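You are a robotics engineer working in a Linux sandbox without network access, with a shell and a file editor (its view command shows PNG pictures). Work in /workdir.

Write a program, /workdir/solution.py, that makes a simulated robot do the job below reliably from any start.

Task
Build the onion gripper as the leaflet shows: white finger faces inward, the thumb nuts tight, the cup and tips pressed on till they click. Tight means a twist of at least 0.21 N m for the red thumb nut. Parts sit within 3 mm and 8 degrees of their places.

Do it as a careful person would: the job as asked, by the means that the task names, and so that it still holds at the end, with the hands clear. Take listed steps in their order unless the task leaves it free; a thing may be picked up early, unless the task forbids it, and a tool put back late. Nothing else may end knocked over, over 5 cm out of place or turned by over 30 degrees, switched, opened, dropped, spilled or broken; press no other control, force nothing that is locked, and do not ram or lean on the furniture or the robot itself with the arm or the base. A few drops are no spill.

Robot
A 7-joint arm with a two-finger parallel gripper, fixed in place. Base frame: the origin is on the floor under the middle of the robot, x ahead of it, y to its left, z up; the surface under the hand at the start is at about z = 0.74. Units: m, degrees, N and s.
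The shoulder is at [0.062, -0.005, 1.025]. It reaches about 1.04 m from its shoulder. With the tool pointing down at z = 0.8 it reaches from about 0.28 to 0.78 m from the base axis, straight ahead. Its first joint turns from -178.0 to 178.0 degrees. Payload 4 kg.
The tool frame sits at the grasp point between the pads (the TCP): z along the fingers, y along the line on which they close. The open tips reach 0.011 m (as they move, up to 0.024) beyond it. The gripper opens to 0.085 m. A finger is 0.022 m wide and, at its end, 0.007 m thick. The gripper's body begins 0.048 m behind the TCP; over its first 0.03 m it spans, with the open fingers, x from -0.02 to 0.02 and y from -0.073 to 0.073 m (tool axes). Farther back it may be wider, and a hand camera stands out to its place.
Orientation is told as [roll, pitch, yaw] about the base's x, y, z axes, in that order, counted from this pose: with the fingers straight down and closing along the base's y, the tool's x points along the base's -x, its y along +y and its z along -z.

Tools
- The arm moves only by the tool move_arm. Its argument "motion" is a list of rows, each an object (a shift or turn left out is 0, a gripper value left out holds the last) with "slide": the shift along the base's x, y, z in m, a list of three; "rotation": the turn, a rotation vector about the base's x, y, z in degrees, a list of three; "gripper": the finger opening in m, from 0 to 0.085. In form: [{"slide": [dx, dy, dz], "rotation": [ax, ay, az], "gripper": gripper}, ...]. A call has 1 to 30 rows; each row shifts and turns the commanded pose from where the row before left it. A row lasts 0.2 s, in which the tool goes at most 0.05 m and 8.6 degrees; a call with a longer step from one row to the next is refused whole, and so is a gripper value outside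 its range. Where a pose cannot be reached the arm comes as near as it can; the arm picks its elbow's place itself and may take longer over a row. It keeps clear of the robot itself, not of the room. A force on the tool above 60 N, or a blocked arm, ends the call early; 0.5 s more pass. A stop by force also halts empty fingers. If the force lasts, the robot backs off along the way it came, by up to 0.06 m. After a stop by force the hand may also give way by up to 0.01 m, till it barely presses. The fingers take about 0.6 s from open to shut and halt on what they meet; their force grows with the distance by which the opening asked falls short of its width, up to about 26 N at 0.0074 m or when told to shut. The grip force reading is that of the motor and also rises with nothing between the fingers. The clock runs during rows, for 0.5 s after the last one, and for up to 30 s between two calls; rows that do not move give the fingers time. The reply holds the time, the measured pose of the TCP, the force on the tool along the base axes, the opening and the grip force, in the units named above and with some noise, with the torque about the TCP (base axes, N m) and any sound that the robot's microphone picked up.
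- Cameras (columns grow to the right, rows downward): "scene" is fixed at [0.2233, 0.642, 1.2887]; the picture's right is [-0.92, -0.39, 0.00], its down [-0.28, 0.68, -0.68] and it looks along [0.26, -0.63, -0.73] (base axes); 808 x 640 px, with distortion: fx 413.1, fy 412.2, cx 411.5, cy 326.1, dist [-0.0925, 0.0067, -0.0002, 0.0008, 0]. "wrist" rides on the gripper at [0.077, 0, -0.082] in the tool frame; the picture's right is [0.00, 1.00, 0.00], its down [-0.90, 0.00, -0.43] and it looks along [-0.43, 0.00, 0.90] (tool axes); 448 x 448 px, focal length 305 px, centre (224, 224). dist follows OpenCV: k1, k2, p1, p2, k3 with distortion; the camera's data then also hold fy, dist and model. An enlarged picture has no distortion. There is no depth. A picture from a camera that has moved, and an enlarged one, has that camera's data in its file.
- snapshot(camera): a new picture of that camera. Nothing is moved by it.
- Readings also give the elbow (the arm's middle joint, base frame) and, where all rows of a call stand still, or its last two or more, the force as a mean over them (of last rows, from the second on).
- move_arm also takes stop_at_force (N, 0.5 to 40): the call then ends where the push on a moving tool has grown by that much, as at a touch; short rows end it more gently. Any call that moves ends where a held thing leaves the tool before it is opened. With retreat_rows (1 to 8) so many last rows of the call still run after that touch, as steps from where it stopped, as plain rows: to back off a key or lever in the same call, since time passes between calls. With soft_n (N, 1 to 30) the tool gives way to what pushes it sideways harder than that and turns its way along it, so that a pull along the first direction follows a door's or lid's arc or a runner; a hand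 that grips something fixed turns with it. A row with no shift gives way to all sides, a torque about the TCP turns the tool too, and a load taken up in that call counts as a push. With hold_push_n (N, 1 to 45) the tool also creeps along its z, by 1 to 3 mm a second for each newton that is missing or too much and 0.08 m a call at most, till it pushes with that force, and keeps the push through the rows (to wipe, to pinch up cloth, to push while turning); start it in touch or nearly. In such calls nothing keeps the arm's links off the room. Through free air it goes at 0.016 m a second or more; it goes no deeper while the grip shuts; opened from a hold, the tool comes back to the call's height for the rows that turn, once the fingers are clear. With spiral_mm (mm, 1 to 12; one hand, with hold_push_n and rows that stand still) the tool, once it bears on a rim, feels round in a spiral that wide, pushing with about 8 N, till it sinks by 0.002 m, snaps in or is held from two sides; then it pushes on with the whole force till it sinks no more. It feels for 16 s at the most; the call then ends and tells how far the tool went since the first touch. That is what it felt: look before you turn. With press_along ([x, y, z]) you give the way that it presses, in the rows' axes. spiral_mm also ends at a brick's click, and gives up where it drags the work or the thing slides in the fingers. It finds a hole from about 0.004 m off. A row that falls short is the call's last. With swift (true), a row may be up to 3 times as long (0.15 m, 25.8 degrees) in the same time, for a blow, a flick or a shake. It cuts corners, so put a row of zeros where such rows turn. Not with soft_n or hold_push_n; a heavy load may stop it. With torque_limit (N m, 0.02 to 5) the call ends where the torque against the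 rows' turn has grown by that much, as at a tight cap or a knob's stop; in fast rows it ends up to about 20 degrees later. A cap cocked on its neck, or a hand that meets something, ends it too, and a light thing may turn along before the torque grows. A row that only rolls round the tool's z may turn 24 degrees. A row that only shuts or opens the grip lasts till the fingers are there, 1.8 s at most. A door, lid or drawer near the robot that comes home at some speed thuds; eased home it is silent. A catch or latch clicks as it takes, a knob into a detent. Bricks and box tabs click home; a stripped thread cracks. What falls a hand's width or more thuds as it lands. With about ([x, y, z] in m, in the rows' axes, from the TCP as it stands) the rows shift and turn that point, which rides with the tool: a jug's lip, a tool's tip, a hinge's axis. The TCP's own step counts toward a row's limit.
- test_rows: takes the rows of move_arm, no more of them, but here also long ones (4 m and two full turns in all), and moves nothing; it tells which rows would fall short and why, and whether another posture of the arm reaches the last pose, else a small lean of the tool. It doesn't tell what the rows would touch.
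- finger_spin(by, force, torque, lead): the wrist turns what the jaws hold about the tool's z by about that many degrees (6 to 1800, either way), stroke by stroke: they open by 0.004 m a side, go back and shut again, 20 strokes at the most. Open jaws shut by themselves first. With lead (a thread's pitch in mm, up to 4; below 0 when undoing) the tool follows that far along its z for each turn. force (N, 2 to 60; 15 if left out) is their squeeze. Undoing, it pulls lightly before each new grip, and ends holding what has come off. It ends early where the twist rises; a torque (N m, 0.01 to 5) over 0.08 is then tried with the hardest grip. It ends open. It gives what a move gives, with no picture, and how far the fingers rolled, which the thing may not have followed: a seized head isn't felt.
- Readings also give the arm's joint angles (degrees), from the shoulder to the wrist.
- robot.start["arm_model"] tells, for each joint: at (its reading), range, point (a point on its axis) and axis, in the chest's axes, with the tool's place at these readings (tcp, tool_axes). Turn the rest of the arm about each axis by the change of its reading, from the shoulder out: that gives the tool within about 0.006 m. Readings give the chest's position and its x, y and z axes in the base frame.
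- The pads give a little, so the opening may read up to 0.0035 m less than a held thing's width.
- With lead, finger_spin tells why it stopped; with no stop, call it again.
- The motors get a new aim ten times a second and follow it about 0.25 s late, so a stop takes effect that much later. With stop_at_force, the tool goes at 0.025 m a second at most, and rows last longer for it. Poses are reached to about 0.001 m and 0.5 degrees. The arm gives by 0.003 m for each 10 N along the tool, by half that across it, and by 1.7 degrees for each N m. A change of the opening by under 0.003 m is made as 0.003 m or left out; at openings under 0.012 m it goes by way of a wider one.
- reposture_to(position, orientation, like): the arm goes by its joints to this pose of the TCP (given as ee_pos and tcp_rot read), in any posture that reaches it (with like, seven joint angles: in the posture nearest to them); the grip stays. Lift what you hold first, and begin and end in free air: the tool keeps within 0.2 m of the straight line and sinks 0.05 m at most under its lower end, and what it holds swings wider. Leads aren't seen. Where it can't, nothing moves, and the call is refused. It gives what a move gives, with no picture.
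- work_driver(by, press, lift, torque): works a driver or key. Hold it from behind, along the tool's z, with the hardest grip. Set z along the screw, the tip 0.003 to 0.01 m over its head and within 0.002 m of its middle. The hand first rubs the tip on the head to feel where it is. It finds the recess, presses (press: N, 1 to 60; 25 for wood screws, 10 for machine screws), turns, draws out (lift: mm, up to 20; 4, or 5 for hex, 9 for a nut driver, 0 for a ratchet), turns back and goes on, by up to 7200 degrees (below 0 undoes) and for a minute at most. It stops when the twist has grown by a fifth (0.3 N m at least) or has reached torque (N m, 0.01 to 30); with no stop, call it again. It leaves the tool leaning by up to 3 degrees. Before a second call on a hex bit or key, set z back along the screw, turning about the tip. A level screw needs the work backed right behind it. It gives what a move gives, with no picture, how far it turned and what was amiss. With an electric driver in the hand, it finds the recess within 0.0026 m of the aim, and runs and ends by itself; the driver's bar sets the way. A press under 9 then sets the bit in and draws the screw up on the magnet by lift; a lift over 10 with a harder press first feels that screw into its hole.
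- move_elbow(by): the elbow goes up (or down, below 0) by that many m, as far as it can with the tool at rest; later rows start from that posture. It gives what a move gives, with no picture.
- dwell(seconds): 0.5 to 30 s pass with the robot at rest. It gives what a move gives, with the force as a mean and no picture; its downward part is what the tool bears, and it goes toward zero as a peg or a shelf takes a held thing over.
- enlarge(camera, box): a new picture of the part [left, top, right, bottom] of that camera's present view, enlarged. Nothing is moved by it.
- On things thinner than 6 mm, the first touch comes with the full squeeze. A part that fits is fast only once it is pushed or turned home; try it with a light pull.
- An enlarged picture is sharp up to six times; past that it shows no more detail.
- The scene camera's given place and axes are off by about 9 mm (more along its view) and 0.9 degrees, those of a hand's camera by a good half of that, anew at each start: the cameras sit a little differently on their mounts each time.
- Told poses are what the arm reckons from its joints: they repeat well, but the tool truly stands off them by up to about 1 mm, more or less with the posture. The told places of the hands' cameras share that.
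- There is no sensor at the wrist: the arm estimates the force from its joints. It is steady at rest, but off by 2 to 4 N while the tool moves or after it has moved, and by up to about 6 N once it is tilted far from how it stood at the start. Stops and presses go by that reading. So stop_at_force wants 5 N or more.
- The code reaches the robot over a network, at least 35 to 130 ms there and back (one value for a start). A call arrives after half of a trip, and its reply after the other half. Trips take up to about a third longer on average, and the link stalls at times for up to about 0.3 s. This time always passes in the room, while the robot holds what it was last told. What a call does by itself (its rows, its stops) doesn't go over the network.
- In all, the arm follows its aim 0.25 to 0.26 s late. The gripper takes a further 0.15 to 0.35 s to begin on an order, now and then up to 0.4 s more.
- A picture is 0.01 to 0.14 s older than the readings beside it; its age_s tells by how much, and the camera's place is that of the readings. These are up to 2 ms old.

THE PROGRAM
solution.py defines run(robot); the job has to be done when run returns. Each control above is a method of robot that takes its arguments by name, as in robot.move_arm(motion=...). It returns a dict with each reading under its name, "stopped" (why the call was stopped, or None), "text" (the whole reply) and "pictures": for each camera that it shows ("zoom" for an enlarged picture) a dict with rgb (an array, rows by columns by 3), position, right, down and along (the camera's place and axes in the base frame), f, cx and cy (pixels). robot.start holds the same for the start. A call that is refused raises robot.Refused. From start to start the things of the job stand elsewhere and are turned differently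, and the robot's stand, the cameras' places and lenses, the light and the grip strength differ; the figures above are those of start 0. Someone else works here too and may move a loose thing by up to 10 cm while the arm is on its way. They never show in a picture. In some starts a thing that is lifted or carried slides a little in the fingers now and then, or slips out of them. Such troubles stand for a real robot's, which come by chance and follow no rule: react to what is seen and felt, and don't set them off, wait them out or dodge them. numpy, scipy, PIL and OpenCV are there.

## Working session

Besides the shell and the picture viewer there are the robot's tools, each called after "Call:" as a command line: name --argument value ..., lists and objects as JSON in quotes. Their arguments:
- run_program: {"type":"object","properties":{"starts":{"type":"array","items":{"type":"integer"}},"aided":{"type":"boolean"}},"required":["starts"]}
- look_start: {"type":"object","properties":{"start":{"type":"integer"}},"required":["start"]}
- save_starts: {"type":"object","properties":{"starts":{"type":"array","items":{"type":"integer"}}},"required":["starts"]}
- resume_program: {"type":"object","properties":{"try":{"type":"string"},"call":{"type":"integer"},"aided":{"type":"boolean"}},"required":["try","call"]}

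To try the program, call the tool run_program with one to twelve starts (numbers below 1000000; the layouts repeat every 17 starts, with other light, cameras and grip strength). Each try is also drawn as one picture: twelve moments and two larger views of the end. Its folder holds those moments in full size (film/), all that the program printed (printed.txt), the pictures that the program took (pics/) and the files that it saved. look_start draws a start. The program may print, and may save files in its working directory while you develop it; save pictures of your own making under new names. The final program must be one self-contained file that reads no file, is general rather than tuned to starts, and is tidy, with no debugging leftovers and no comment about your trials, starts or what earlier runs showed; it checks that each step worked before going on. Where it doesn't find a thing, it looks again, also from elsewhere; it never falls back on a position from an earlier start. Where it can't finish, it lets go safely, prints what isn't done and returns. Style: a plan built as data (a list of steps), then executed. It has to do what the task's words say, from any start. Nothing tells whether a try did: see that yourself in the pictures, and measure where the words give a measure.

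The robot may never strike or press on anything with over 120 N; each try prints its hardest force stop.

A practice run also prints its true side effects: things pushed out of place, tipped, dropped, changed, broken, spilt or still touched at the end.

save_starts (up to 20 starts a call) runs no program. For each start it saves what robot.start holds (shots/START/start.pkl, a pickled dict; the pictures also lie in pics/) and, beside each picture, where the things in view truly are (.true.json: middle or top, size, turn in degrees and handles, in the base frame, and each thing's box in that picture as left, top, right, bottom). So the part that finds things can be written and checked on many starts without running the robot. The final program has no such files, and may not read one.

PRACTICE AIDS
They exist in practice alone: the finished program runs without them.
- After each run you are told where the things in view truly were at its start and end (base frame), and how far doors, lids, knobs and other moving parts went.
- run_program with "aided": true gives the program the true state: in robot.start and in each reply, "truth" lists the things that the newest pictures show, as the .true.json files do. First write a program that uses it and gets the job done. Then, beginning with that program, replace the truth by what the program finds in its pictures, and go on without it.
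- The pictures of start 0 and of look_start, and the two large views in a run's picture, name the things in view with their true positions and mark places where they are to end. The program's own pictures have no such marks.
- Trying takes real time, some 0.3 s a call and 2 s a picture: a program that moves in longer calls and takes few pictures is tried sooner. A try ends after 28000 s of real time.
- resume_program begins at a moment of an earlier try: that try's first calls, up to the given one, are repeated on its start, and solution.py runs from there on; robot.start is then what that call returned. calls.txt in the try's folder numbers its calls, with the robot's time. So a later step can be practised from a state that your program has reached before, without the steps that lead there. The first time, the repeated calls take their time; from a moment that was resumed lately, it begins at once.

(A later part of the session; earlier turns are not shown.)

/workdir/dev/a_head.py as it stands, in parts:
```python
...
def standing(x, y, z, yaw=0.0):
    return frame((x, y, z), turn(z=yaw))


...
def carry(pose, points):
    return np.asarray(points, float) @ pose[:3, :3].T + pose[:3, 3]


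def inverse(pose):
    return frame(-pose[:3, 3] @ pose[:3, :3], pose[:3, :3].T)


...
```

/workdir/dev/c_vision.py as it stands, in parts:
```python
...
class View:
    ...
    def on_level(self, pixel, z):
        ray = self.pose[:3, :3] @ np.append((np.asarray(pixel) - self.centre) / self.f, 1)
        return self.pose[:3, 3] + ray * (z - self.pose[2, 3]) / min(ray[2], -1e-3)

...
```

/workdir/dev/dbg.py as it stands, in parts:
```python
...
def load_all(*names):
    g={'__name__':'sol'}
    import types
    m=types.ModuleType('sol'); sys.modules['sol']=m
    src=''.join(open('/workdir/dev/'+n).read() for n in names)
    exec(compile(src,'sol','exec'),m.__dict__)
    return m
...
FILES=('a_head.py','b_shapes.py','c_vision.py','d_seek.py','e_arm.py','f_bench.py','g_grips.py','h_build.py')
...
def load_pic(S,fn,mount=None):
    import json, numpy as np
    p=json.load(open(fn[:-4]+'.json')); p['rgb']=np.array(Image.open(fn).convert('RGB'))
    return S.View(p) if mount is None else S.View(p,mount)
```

```bash
cd /workdir; cat runs/018_start13/notes.txt
```

```text
[319 0s] start [-0.3 -1.1  0.4] -147.4 [ 1.1 -2.1  1. ] [0.37, 0.12, -0.04] 0.0393 0.1 the twist at the wrist rose to the torque asked for []
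[323 583s] settled [0.2 0.1 2.8] 180.0 [-0.1 -1.   2.4] [0.18, -0.02, 0.09] 0.0341 0.0  [("joints allow a turn about the tool's z of", [360.0, -10.0])]
[324 584s] gripped [0.2 0.  2.9] 180.0 [ 0.4 -0.7  2.4] [0.14, 0.01, 0.07] 0.0276 30.1  [("joints allow a turn about the tool's z of", [360.0, -10.0])]
[325 585s] rest [0.2 0.  2.9] 180.0 [ 0.4 -0.7  2.5] [0.13, -0.01, 0.06] 0.0276 29.8  [("joints allow a turn about the tool's z of", [360.0, -10.0])]
[326 586s] rest [0.2 0.  2.9] 180.0 [ 0.5 -0.6  2.5] [0.12, 0.01, 0.06] 0.0276 29.6  [("joints allow a turn about the tool's z of", [360.0, -10.0])]
[327 588s] rest [0.2 0.  2.9] 180.0 [ 0.4 -0.7  2.6] [0.13, -0.01, 0.05] 0.0276 29.4  [("joints allow a turn about the tool's z of", [360.0, -10.0])]
[328 588s] undo [0.2 0.1 2.9] -177.6 [-0.1 -0.1  1.5] [0.13, 0.06, -0.37] 0.0276 29.4  [("joints allow a turn about the tool's z of", [360.0, -10.0])]
[329 589s] undo [0.2 0.1 2.9] -174.2 [-0.8  0.2  0.5] [0.03, -0.12, -0.14] 0.0276 30.2  [("joints allow a turn about the tool's z of", [360.0, -10.0])]
[330 590s] undo [0.2 0.1 2.9] -171.3 [-2.   0.8  1.1] [-0.01, -0.31, -0.2] 0.0276 29.1  [("joints allow a turn about the tool's z of", [360.0, -10.0])]
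[331 591s] undo [0.2 0.1 2.9] -168.3 [ 1.1 -0.6  1.4] [0.11, 0.11, -0.19] 0.0276 29.9  [("joints allow a turn about the tool's z of", [360.0, 0.0])]
[332 592s] undo [0.1 0.1 2.9] -165.3 [-0.4 -0.7  2.2] [0.06, -0.15, -0.18] 0.0276 29.1  [("joints allow a turn about the tool's z of", [360.0, 0.0])]
[333 592s] undo [0.1 0.1 2.9] -162.2 [-2.4 -1.2  1.4] [0.24, -0.24, -0.1] 0.0276 30.2  [("joints allow a turn about the tool's z of", [360.0, 0.0])]
[334 593s] undo [0.1 0.1 3. ] -161.6 [-1.5 -1.3  1.7] [0.19, -0.13, -0.14] 0.0276 30.0  [("joints allow a turn about the tool's z of", [350.0, 0.0])]
[335 594s] undo [0.1 0.1 3. ] -161.5 [-1.3 -1.1  1.7] [0.21, -0.13, -0.07] 0.0276 29.4  [('out of reach, approached as far as the arm can', 'row 1 (row 1: joint 7 at its end (1 is at the shoulder); short by 0.0 m and 3.0 degrees)'), ("joints allow a turn about the tool's z of", [350.0, 0.0])]
[336 595s] undo [0.1 0.1 3. ] -161.5 [-1.4 -0.9  1.7] [0.2, -0.14, -0.05] 0.0276 29.8  [('out of reach, approached as far as the arm can', 'row 1 (row 1: joint 7 at its end (1 is at the shoulder); short by 0.0 m and 3.0 degrees)'), ("joints allow a turn about the tool's z of", [350.0, 0.0])]
[337 596s] undo [0.1 0.1 3. ] -161.5 [-1.5 -0.9  1.8] [0.21, -0.18, -0.05] 0.0276 29.8  [('out of reach, approached as far as the arm can', 'row 1 (row 1: joint 7 at its end (1 is at the shoulder); short by 0.0 m and 3.0 degrees)'), ("joints allow a turn about the tool's z of", [350.0, 0.0])]
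[338 596s] do [-0.  -0.2  3. ] -164.0 [-0.7  0.2  0.8] [0.01, -0.1, -0.07] 0.0273 29.9  [("joints allow a turn about the tool's z of", [350.0, 0.0])]
[339 597s] do [ 0.1 -0.1  3. ] -167.1 [0.6 1.1 0.5] [-0.07, 0.03, -0.03] 0.0268 30.1  [("joints allow a turn about the tool's z of", [350.0, 0.0])]
[340 598s] do [ 0.1 -0.1  3. ] -170.3 [-0.2 -0.2  1.2] [0.13, -0.07, -0.06] 0.0265 30.8  [("joints allow a turn about the tool's z of", [360.0, 0.0])]
[341 599s] do [0.1 0.  3. ] -173.1 [-0.2  0.6  1.4] [-0.03, -0.09, -0.05] 0.026 30.3  [("joints allow a turn about the tool's z of", [360.0, -10.0])]
[342 600s] do [0.1 0.  3. ] -176.1 [-0.5 -0.9  1.8] [0.2, -0.12, 0.11] 0.026 29.6  [("joints allow a turn about the tool's z of", [340.0, -10.0])]
[343 600s] do [0.1 0.  3. ] -178.9 [ 0.3 -2.3 -0.2] [0.41, 0.04, 0.06] 0.026 29.4  [("joints allow a turn about the tool's z of", [340.0, -10.0])]
[344 601s] do [0.1 0.  3. ] 178.0 [-0.8  1.2  0.5] [-0.2, -0.19, 0.22] 0.026 30.2  [("joints allow a turn about the tool's z of", [360.0, -20.0])]
[345 602s] do [0.1 0.  3. ] 175.3 [-0.1  0.3  1.4] [-0.06, -0.2, 0.28] 0.026 29.4  [("joints allow a turn about the tool's z of", [330.0, -20.0])]
[346 603s] do [ 0.1 -0.1  3. ] 172.1 [0.1 0.1 2.5] [0.08, 0.0, 0.28] 0.026 30.2  [("joints allow a turn about the tool's z of", [330.0, -20.0])]
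[347 603s] do [ 0.1 -0.1  3. ] 169.5 [0.4 0.4 0.1] [-0.16, -0.06, 0.12] 0.026 30.4  [("joints allow a turn about the tool's z of", [360.0, -30.0])]
[348 604s] do [ 0.1 -0.1  3. ] 166.4 [0.9 1.5 1.2] [-0.12, 0.06, 0.33] 0.026 29.8  [("joints allow a turn about the tool's z of", [320.0, -30.0])]
[349 605s] do [ 0.3 -0.1  3. ] 163.4 [1.1 0.6 1.1] [-0.05, -0.02, 0.3] 0.026 29.6  [("joints allow a turn about the tool's z of", [320.0, -30.0])]
[350 606s] do [ 0.3 -0.1  3. ] 160.4 [-1.6 -1.9  0.3] [0.37, -0.26, 0.36] 0.026 30.2  [("joints allow a turn about the tool's z of", [360.0, -30.0])]
[351 607s] do [ 0.3 -0.1  3. ] 157.5 [-1.2 -0.7  2.6] [0.12, -0.25, 0.42] 0.0265 29.8  [("joints allow a turn about the tool's z of", [360.0, -40.0])]
[352 608s] do [ 0.2 -0.2  2.9] 154.7 [ 0.8 -1.5  0.5] [0.27, 0.01, 0.47] 0.0265 29.7  [("joints allow a turn about the tool's z of", [310.0, -40.0])]
[353 608s] do [ 0.1 -0.3  2.9] 151.6 [ 0.  -1.6  1.3] [0.27, -0.12, 0.53] 0.0268 29.9  [("joints allow a turn about the tool's z of", [310.0, -40.0])]
[354 609s] do [-0.  -0.3  2.9] 148.5 [ 0.8 -1.5  1. ] [0.25, 0.01, 0.28] 0.0273 30.2  [("joints allow a turn about the tool's z of", [360.0, -50.0])]
[355 610s] do [-0.2 -0.4  2.9] 145.5 [-0.5 -0.6  2.1] [0.21, -0.1, 0.29] 0.0273 29.9  [("joints allow a turn about the tool's z of", [300.0, -50.0])]
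[356 611s] do [-0.5 -0.4  2.7] 142.1 [-0.7 -0.9  2.1] [0.22, -0.07, 0.38] 0.0276 29.9  [("joints allow a turn about the tool's z of", [300.0, -50.0])]
[357 611s] do [-0.  -0.3  2.7] 139.2 [-0.7 -1.7  0.9] [0.38, -0.12, 0.25] 0.0281 30.0  [("joints allow a turn about the tool's z of", [360.0, -60.0])]
[358 612s] do [-0.  -0.3  2.8] 136.3 [-1.  -1.5  1.6] [0.33, -0.12, 0.35] 0.0281 29.7  [("joints allow a turn about the tool's z of", [290.0, -60.0])]
[359 613s] do [-0.3 -0.4  2.8] 133.1 [-0.4 -1.4  0.8] [0.19, -0.16, 0.22] 0.0281 29.8  [("joints allow a turn about the tool's z of", [290.0, -60.0])]
[360 614s] do [-0.4 -0.4  2.7] 130.0 [-1.7 -0.2 -0.3] [0.17, -0.32, 0.23] 0.0281 30.2  [("joints allow a turn about the tool's z of", [360.0, -60.0])]
[361 615s] do [-0.2 -0.3  2.7] 126.8 [-2.5 -1.5  1.2] [0.33, 0.0, 0.09] 0.0276 29.7  [("joints allow a turn about the tool's z of", [360.0, -70.0])]
[362 615s] do [-0.1 -0.3  2.8] 124.0 [ 0.8 -1.4  1.8] [0.46, 0.03, 0.03] 0.0276 29.6  [("joints allow a turn about the tool's z of", [280.0, -70.0])]
[363 616s] do [-0.2 -0.3  2.8] 120.8 [ 0.2 -1.1  0.7] [0.28, 0.03, 0.04] 0.0273 30.1  [("joints allow a turn about the tool's z of", [280.0, -70.0])]
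[364 617s] do [-0.2 -0.3  2.8] 117.7 [ 0.8 -1.6  1.3] [0.31, 0.13, -0.06] 0.0268 29.8  [("joints allow a turn about the tool's z of", [350.0, -80.0])]
[365 618s] do [-0.2 -0.2  2.8] 114.7 [1.9 1.1 2.7] [-0.01, 0.33, -0.09] 0.0265 30.4  [("joints allow a turn about the tool's z of", [270.0, -80.0])]
[366 619s] do [-0.2 -0.2  2.8] 112.0 [ 1.3  0.2 -0.6] [-0.01, 0.08, 0.11] 0.026 29.4  [("joints allow a turn about the tool's z of", [270.0, -80.0])]
[367 619s] do [-0.4 -0.2  2.8] 109.5 [0.1 0.1 0.4] [0.08, -0.15, 0.34] 0.026 30.1  [("joints allow a turn about the tool's z of", [340.0, -90.0])]
[368 620s] do [-0.1 -0.2  2.8] 106.3 [-0.3 -1.2  0.9] [0.27, -0.24, 0.51] 0.0265 30.1  [("joints allow a turn about the tool's z of", [260.0, -90.0])]
[369 621s] do [-0.4 -0.1  2.7] 103.7 [0.4 0.6 1.8] [0.0, -0.02, 0.31] 0.0268 29.1  [("joints allow a turn about the tool's z of", [260.0, -90.0])]
[370 622s] do [-0.  -0.2  2.7] 100.5 [-0.4 -0.9  1. ] [0.26, -0.16, 0.34] 0.0273 29.5  [("joints allow a turn about the tool's z of", [340.0, -90.0])]
[371 622s] do [-0.1 -0.2  2.7] 97.5 [-0.2  0.2  0.9] [0.12, -0.09, 0.29] 0.0276 30.2  [("joints allow a turn about the tool's z of", [330.0, -100.0])]
```

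```bash
cd /workdir; cat runs/015_start13/notes.txt | cut -c1-220; ls runs/015_start13/fits runs/015_start13/pics | tail -30; cat dev/show.py; python3 - <<'E'
import json
d=json.load(open('/workdir/shots/13/pics/000_scene.true.json'))
for t in (d if isinstance(d,list) else d['things']): print(t)
E
```

```text
[291 370s] watch A nut [597.4 -18.6 743.9] 0.0 single [ 0.3 -0.   0.9] 0.6
[294 375s] watch B nut [597.4 -18.6 743.8] 0.0 single [ 0.2 -0.   0.3] 0.69
[296 376s] watch C nut [597.6 -18.6 744.3] 0.0 single [-0.2  0.1 -0.1] 0.67
[300 381s] gripped nut 0.0281 29.6 lean 0.3
[301 381s] held nut [0.31 0.5  0.   0.   0.   0.  ] 0.59 0.0281
[301 381s]     free [ 3.05  0.44 -2.06 -0.08 -3.68 -0.  ] 0.7
[305 387s] held nut [-0.31 -0.47  0.    0.    0.    0.  ] 0.66 0.0281
[305 387s]     free [ 2.85 -0.32 -2.58  0.15 -3.66  0.  ] 0.79
[306 387s] stud [ 0.42 -0.05  0.    0.    0.    0.  ] 0.8775510204081632
[309 391s] down [ 0.36 -0.09  9.76] -359.8 [ 0.3 -2.3  3.1] [0.29, 0.04, -0.05] 0.0281 stopped in row 7: the force on the tool changed by as much a [('stopped in row 7', "the force on the tool changed by as much as was a
[309 391s] STATE a.pkl call 309
[311 393s] back [0.46 0.31 9.76] -331.9 [ 0.2 -1.1  4.7] [0.17, -0.01, 0.08] 0.0281  []
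[312 395s] turn [ 0.56 -0.49  9.76] -388.2 [ 0.8 -1.1  2.9] [0.24, 0.03, -0.13] 0.0281  []
[315 400s] regrip [ 0.36 -0.29  8.46] -332.1 [ 1.1 -1.6  1.1] [0.25, 0.09, -0.07] 0.0  [('mean force', [1.05, -1.7, 1.03])]
[316 402s] turn [0.86 0.71 4.26] -388.1 [ 0.3 -1.4  4.8] [0.15, 0.0, -0.05] 0.0  []
[319 407s] regrip [0.16 0.21 2.26] -331.9 [ 0.  -1.9  0.6] [0.36, 0.06, -0.02] 0.0047  [('mean force', [0.32, -1.03, 1.24])]
[320 408s] turn [1.46 1.01 4.16] -342.9 [0.2 0.9 1.6] [-0.03, 0.01, -0.05] 0.0 stopped in row 3: the held thing left the tool; the commande [('stopped in row 3', 'the held thing left the tool; the commanded pose is now t
[323 412s] regrip [1.96 1.11 4.26] -286.9 [ 1.4 -1.8  0.7] [0.24, 0.13, -0.06] 0.0  [('mean force', [0.44, -0.37, 0.51])]
[324 415s] turn [2.06 1.11 4.36] -343.1 [ 1.6 -3.3  3.8] [0.48, -0.04, -0.08] 0.0  []
[327 420s] regrip [2.26 1.41 4.16] -287.2 [ 0.3 -2.3  5.9] [0.31, -0.12, -0.11] 0.0  [('mean force', [-0.43, -1.78, 2.93])]
0291_001_watch_NUT.pkl
0294_002_watch_NUT.pkl
0296_003_watch_NUT.pkl
0301_004_check_held_NUT.pkl
0301_005_check_held_NUT.pkl
0305_006_check_held_NUT.pkl
0305_007_check_held_NUT.pkl
0306_008_run_x.pkl

runs/015_start13/pics:
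322_wrist.json
322_wrist.png
325_wrist.json
325_wrist.png
326_zoom.json
326_zoom.png
330_zoom.json
330_zoom.png
332_zoom.json
332_zoom.png
337_zoom.json
337_zoom.png
341_zoom.json
341_zoom.png
342_zoom.json
342_zoom.png
346_zoom.json
346_zoom.png
366_zoom.json
366_zoom.png
# show.py ncols fits...  : refit with the current code and overlay
import sys; sys.path.insert(0,'/workdir/dev')
from dbg import *
S=load_all(*FILES)
from sol import *
ims=[]
for fn in sys.argv[2:]:
    d=load_fit(S,fn)
    pose,q=fit(d['view'],d['shape'],d['guess'],d['freedom'],d['reaches'])
    c=inverse(d['guess'])@pose
    print(fn.split('/')[-1],'was %.2f now %.2f'%(d['res'][1],q),np.round(c[:3,3]*1000,2),np.round(turn_between(np.eye(4),c),1))
    ims.append(overlay(S,d['view'],d['shape'],pose,1))
if int(sys.argv[1]): tile(ims,int(sys.argv[1]))
{'name': 'gripper palm', 'centre': [0.473, 0.261, 0.774], 'size': [0.15, 0.15, 0.068], 'yaw': -165.0, 'tilt': 0, 'foot_top_z': [0.74, 0.808], 'box': [394, 285, 495, 357]}
{'name': 'bellows finger', 'centre': [0.302, 0.524, 0.791], 'size': [0.032, 0.026, 0.094], 'yaw': 126.0, 'tilt': 0, 'foot_top_z': [0.744, 0.838], 'box': [335, 245, 352, 284]}
{'name': 'bellows finger', 'centre': [0.215, 0.545, 0.791], 'size': [0.032, 0.026, 0.094], 'yaw': 45.0, 'tilt': 0, 'foot_top_z': [0.744, 0.838], 'box': [298, 245, 314, 284]}
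{'name': 'bellows finger', 'centre': [0.346, 0.486, 0.791], 'size': [0.032, 0.026, 0.094], 'yaw': -47.0, 'tilt': 0, 'foot_top_z': [0.744, 0.838], 'box': [355, 250, 372, 290]}
{'name': 'bellows finger', 'centre': [0.389, 0.441, 0.791], 'size': [0.032, 0.026, 0.094], 'yaw': -47.0, 'tilt': 0, 'foot_top_z': [0.744, 0.838], 'box': [376, 255, 394, 296]}
{'name': 'spacer sleeve', 'centre': [0.551, 0.111, 0.751], 'size': [0.016, 0.016, 0.014], 'yaw': -45.0, 'tilt': 0, 'foot_top_z': [0.744, 0.758], 'box': [503, 361, 514, 373]}
{'name': 'spacer sleeve', 'centre': [0.595, 0.067, 0.751], 'size': [0.016, 0.016, 0.014], 'yaw': -45.0, 'tilt': 0, 'foot_top_z': [0.744, 0.758], 'box': [536, 373, 547, 384]}
{'name': 'spacer sleeve', 'centre': [0.639, 0.023, 0.751], 'size': [0.016, 0.016, 0.014], 'yaw': -45.0, 'tilt': 0, 'foot_top_z': [0.744, 0.758], 'box': [571, 385, 582, 396]}
{'name': 'spacer sleeve', 'centre': [0.681, -0.046, 0.751], 'size': [0.016, 0.016, 0.014], 'yaw': -133.0, 'tilt': 0, 'foot_top_z': [0.744, 0.758], 'box': [614, 407, 626, 420]}
{'name': 'suction stem', 'centre': [0.239, 0.496, 0.775], 'size': [0.032, 0.032, 0.062], 'yaw': -47.0, 'tilt': 0, 'foot_top_z': [0.744, 0.806], 'box': [310, 265, 326, 292]}
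{'name': 'clamp plate', 'centre': [0.705, 0.133, 0.761], 'size': [0.15, 0.15, 0.006], 'yaw': -45.0, 'tilt': 0, 'foot_top_z': [0.758, 0.764], 'box': [529, 315, 624, 379]}
{'name': 'red thumb nut', 'centre': [0.511, 0.069, 0.752], 'size': [0.028, 0.028, 0.016], 'yaw': -45.0, 'tilt': 0, 'foot_top_z': [0.744, 0.76], 'box': [488, 376, 505, 392]}
{'name': 'finger tip', 'centre': [0.266, 0.457, 0.756], 'size': [0.023, 0.023, 0.024], 'yaw': 67.0, 'tilt': 0, 'foot_top_z': [0.744, 0.767], 'box': [326, 286, 337, 298]}
{'name': 'red thumb nut', 'centre': [0.554, 0.026, 0.752], 'size': [0.028, 0.028, 0.016], 'yaw': -45.0, 'tilt': 0, 'foot_top_z': [0.744, 0.76], 'box': [522, 388, 540, 404]}
{'name': 'finger tip', 'centre': [0.19, 0.483, 0.756], 'size': [0.023, 0.023, 0.024], 'yaw': -37.0, 'tilt': 0, 'foot_top_z': [0.744, 0.767], 'box': [292, 285, 304, 298]}
{'name': 'red thumb nut', 'centre': [0.598, -0.018, 0.752], 'size': [0.028, 0.028, 0.016], 'yaw': -45.0, 'tilt': 0, 'foot_top_z': [0.744, 0.76], 'box': [558, 401, 576, 418]}
```

```bash
cd /workdir; grep -h "^\[[0-9]* [0-9]*s\] palm \[0" runs/012_start*/notes.txt | head; python3 dev/show.py 3 runs/015_start13/fits/029*.pkl runs/015_start13/fits/0301_004* runs/015_start13/fits/0305_006* runs/015_start13/fits/0306*
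```

```text
[18 29s] palm [0.47217212 0.26027395 0.73986365] 14.883311009819458 mount [-1.86 -2.33  4.25] [-0.32  0.33 -0.06]
[71 90s] palm [0.26 0.17 0.1 ] 0.01 0.75
[176 238s] palm [0.36 0.33 0.34] 0.01 0.78
[200 267s] palm [0.38 0.45 0.25] -0.16 0.99
[228 297s] palm [0.24 0.04 0.08] -0.01 0.99
[252 327s] palm [0.03 0.39 0.04] 0.03 0.99
[18 30s] palm [0.56850773 0.23887538 0.74036365] -32.21048593824595 mount [-0.62  5.25 -0.5 ] [-0.21  0.41  0.27]
[98 137s] palm [0.34 0.13 0.25] 0.04 0.73
[146 195s] palm [0.07 0.01 0.03] 0.02 0.98
0291_001_watch_NUT.pkl was 0.60 now 0.60 [ 0.31 -0.13  0.88] [0. 0. 0.]
0294_002_watch_NUT.pkl was 0.69 now 0.70 [ 0.27 -0.08  0.21] [0. 0. 0.]
0296_003_watch_NUT.pkl was 0.67 now 0.67 [0.01 0.1  0.42] [0. 0. 0.]
0301_004_check_held_NUT.pkl was 0.59 now 0.59 [0.31 0.51 0.  ] [0. 0. 0.]
0305_006_check_held_NUT.pkl was 0.66 now 0.67 [-0.31 -0.48 -0.  ] [0. 0. 0.]
0306_008_run_x.pkl was 0.88 now 0.88 [ 0.42 -0.05  0.  ] [0. 0. 0.]
```

View /workdir/pics/a.png

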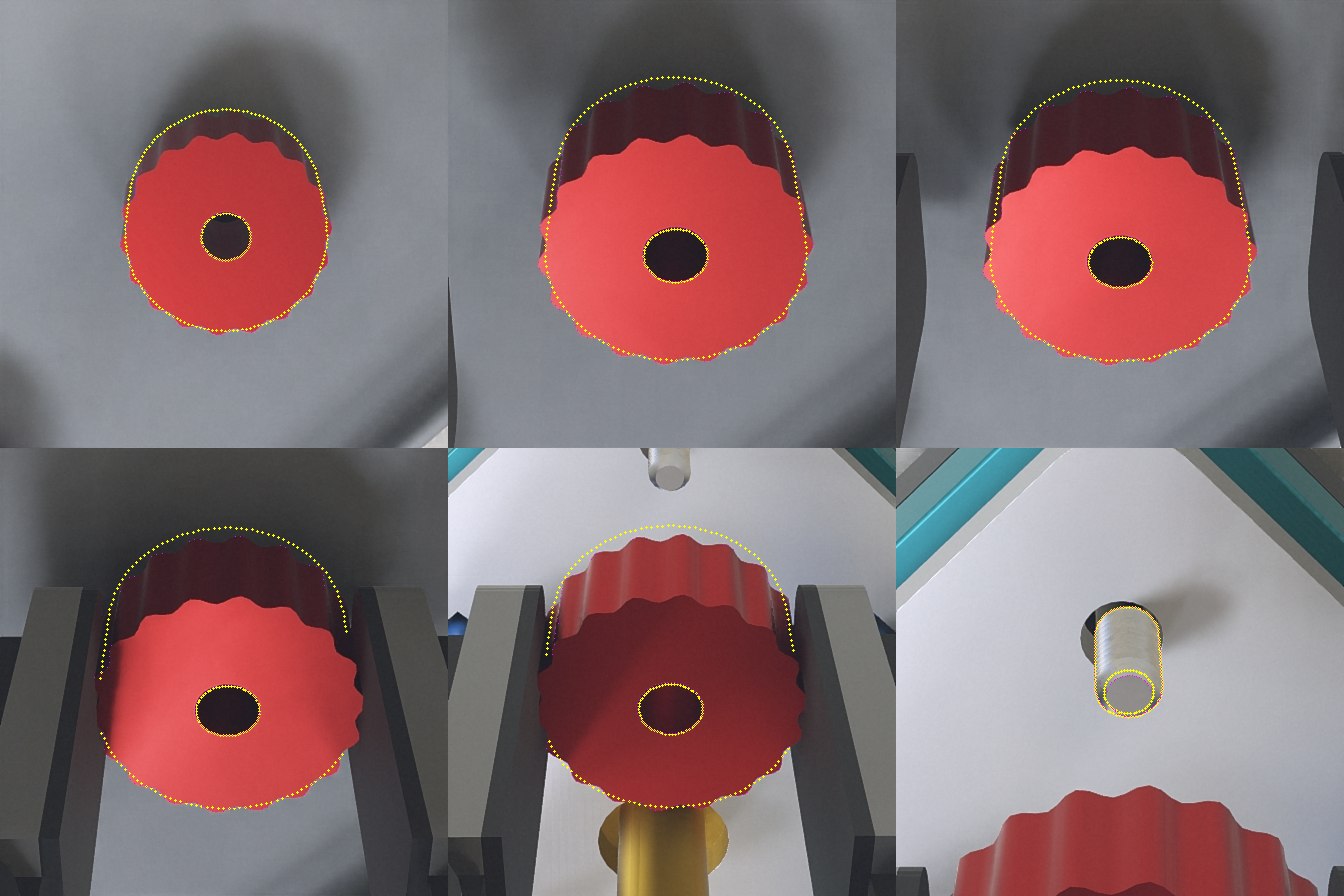

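```bash
cd /workdir; python3 - <<'E'
import pickle,numpy as np
np.set_printoptions(precision=4,suppress=True)
for f in ['runs/012_start13/state%02d.pkl'%k for k in range(10)]+['runs/014_start13/state10.pkl','runs/015_start13/a.pkl']:
    d=pickle.load(open(f,'rb')); print(f,d['bench']['palm'][:3,3],d['bench']['table'], d['held'][0][1][:3,3] if d['held'] else '')
print(pickle.load(open('runs/015_start13/g.pkl','rb')))
E
grep -h "down\|felt" runs/012_start13/notes.txt; cat runs/014_start13/notes.txt
```

```text
runs/012_start13/state00.pkl [0.4722 0.2603 0.7399] 0.7398636479149832 
runs/012_start13/state01.pkl [0.4724 0.2602 0.7397] 0.7398636479149832 
runs/012_start13/state02.pkl [0.4723 0.26   0.7396] 0.7398636479149832 
runs/012_start13/state03.pkl [0.4724 0.2603 0.7396] 0.7398636479149832 
runs/012_start13/state04.pkl [0.4723 0.2603 0.7398] 0.7398636479149832 
runs/012_start13/state05.pkl [0.4725 0.26   0.7404] 0.7398636479149832 
runs/012_start13/state06.pkl [0.4724 0.2602 0.7401] 0.7398636479149832 
runs/012_start13/state07.pkl [0.4726 0.2605 0.74  ] 0.7398636479149832 
runs/012_start13/state08.pkl [0.4725 0.2602 0.7395] 0.7398636479149832 
runs/012_start13/state09.pkl [0.4725 0.2605 0.7399] 0.7398636479149832 
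runs/014_start13/state10.pkl [0.4724 0.2603 0.7399] 0.7398636479149832 
runs/015_start13/a.pkl [0.4724 0.2603 0.7399] 0.7398636479149832 [-0.0027  0.0002  0.032 ]
(array([[-0.503 ,  0.8643,  0.    ,  0.5141],
       [-0.8643, -0.503 ,  0.    ,  0.3313],
       [ 0.    ,  0.    ,  1.    ,  0.7959],
       [ 0.    ,  0.    ,  0.    ,  1.    ]]), np.float64(239.80222107568932))
[43 62s] down [0.65 0.01 1.6 ] [-0.2 -2.9  1.2] True
[73 96s] down [ 0.25  0.16 -0.2 ] [-0.7  0.4  2.5] True
[97 123s] down [ 0.15  0.4  20.06] [ 0.3 -0.3  0.9] True
[98 141s] felt [0.35 1.1  0.26] [-2.9 -3.2 10.7] None [0.0002, 0.0004, -0.0001]
[122 166s] down [ 0.06  0.24 19.83] [-0.6 -0.1  2.6] True
[123 185s] felt [-0.54  0.64  0.13] [-0.9 -5.3 11.3] None [-0.0004, 0.0005, 0.0]
[152 213s] down [-0.    0.03 -0.39] [-2.9 -0.1  7.4] False
[178 242s] down [0.13 0.39 0.07] [-1.5 -1.8  6.5] False
[202 271s] down [-0.41 -0.15 -0.15] [-0.4 -0.4  2.4] True
[233 303s] down [-0.63  0.13 -0.22] [ 0.3 -2.6  3. ] True
[258 333s] down [-0.06  0.22  2.24] [ 2.  -0.3  3. ] True
[264 338s] palm [-0.13 -0.18 -0.01] -0.05 1.0
[267 342s] watch A plate [704.2 132.2 758.3] -44.9 single [0.1 0.  0.4] 1.0
[269 344s] watch B plate [704.4 132.2 758.6] -44.9 single [ 0.3 -0.1 -0.2] 1.0
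[271 347s] down [ 0.08 -0.11  0.24  0.    0.   -0.11] [ 1.1 -3.7  1.7] None
[272 348s] grip 0.0629 [-2.2 -2.4  2.4]
[273 348s] held plate [ 0.18  0.01  0.    0.   -0.    0.  ] 1.0 0.0629
[273 348s]     free [ 0.16 -0.06 -0.18 -0.04  0.12  0.01] 1.0
[276 354s] palm [0.38 0.18 0.15] 0.17 0.98
[276 354s] vs first [0.41 0.07 0.15 0.   0.   0.17]
[278 356s] held plate [ 0.07  0.47  0.    0.   -0.    0.02] 0.97 0.0629
[278 356s]     free [ 0.06  0.46  0.01 -0.11  0.05  0.02] 0.98
[281 361s] lowered [  0.4   -0.33 -50.56   0.15  -0.21   0.19] [-0.2 -0.5 -0.8] None
[282 361s] held plate [-0.06 -0.12 -0.   -0.   -0.    0.01] 0.94 0.0629
[282 361s]     free [-0.07 -0.19 -0.14 -0.1   0.17  0.03] 0.94
[283 362s] lowered [  0.1    0.27 -44.06   0.15   0.39   0.17] [ 1.1 -1.1 -1.9] None
[284 362s] STATE a.pkl call 284
[287 365s] plate [ 0.46 -0.24  0.28 -0.22  0.13  0.43] 0.945273631840796
[287 365s] STATE state10.pkl call 287
```

```bash
cd /workdir; cat mont.py; ls runs/015_start13/pics runs/014_start13/pics runs/017_start13/film; python3 mont.py pics/a.png 2 runs/015_start13/pics/322_wrist.png runs/015_start13/pics/325_wrist.png
```

```text
import sys
from PIL import Image
out=sys.argv[1]; n=int(sys.argv[2]); fs=sys.argv[3:]
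ims=[Image.open(f).convert('RGB') for f in fs]
w=max(i.width for i in ims); h=max(i.height for i in ims)
W=Image.new('RGB',(w*n,h*((len(ims)+n-1)//n)))
for i,im in enumerate(ims): W.paste(im,((i%n)*w,(i//n)*h))
W.save(out)
runs/014_start13/pics:
294_zoom.json
294_zoom.png
297_wrist.json
297_wrist.png
300_zoom.json
300_zoom.png
302_zoom.json
302_zoom.png
306_zoom.json
306_zoom.png
310_wrist.json
310_wrist.png
312_zoom.json
312_zoom.png
314_wrist.json
314_wrist.png
316_zoom.json
316_zoom.png
318_wrist.json
318_wrist.png
321_wrist.json
321_wrist.png

runs/015_start13/pics:
322_wrist.json
322_wrist.png
325_wrist.json
325_wrist.png
326_zoom.json
326_zoom.png
330_zoom.json
330_zoom.png
332_zoom.json
332_zoom.png
337_zoom.json
337_zoom.png
341_zoom.json
341_zoom.png
342_zoom.json
342_zoom.png
346_zoom.json
346_zoom.png
366_zoom.json
366_zoom.png

runs/017_start13/film:
00_389s.png
01_389s.png
02_410s.png
03_410s.png
04_410s.png
05_476s.png
06_476s.png
07_548s.png
08_548s.png
09_548s.png
10_576s.png
11_576s.png
```

View /workdir/pics/a.png

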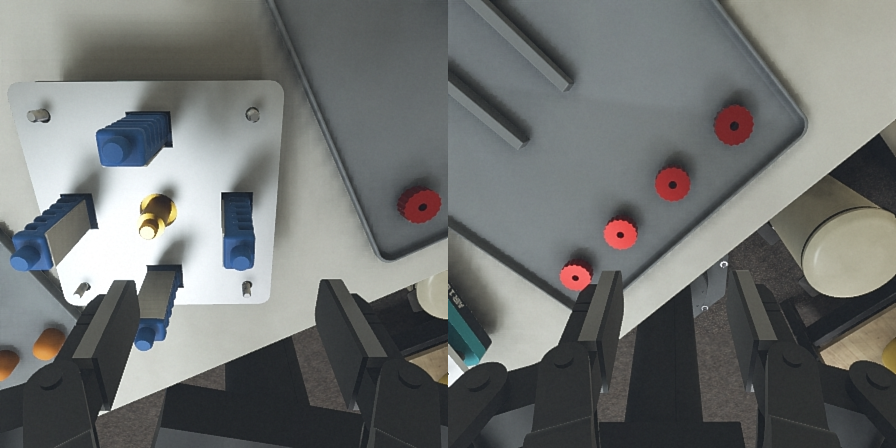

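```bash
cd /workdir; cat > dev/t12.py <<'E'
import sys; sys.path.insert(0,'/workdir/dev')
from dbg import *
S=load_all(*FILES)
from sol import *
d=pickle.load(open('/workdir/runs/015_start13/a.pkl','rb'))
v=load_pic(S,'/workdir/runs/015_start13/pics/325_wrist.png',d['bench']['mount'])
P=standing(0.705,0.133,0.758,-45)
for px in [(122,84),(77,143),(20,0),(0,65)]:
    print(np.round(carry(inverse(P),v.on_level(px,0.758))*1000,1))
E
python3 dev/t12.py; cat dev/t8.py
```

```text
[ 32.1 -83.5   0. ]
[-23.2 -83.9   0. ]
[ 25.9 -11.4   0. ]
[-15.6 -19.6   0. ]
import sys; sys.path.insert(0,'/workdir/dev')
from dbg import *
S=load_all(*FILES)
from sol import *
import json,glob
S.note=print
names={'bellows finger':FINGER,'spacer sleeve':SLEEVE,'suction stem':STEM,'clamp plate':PLATE,'red thumb nut':NUT,'finger tip':TIP}
class R: pass
for s in map(int,sys.argv[1:]):
    r=R(); r.start=pickle.load(open('/workdir/shots/%d/start.pkl'%s,'rb'))
    b=Builder(r); be=b.bench
    for t in json.load(open(glob.glob('/workdir/shots/%d/pics/*scene*.true.json'%s)[0]))['things']:
        p=standing(*t['centre'][:2],t['foot_top_z'][0],t['yaw'])
        if t['name']=='gripper palm': be.palm=p
        elif t['name'] in names: be.loose.append(Thing(names[t['name']],p))
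    out=[]
    t0=time.time()
    for st in PLAN[:9]:
        try: th,g=b.choose_grip(st,be.find(st.kind))
        except Exception as e: out.append(str(e)); break
        tool=th.pose@g
        pts=surface_points(gripper_solids(b.room_opening(st.kind)))
        t2,c=b.seat_tool(st,g,pts)
        out.append('%s L%d w%d r%.0f/w%d'%(st.kind.name[:2],round(lean_of(tool@frame(rotation=FINGERS_DOWN))),winding(tool),1000*clearance(carry(tool,pts),[o for o in be.obstacles() if o is not th]),winding(t2)))
        be.loose.remove(th); be.fitted.append(Thing(st.kind,st.seat))
    print(s,round(time.time()-t0,1),len(pts),out)
```

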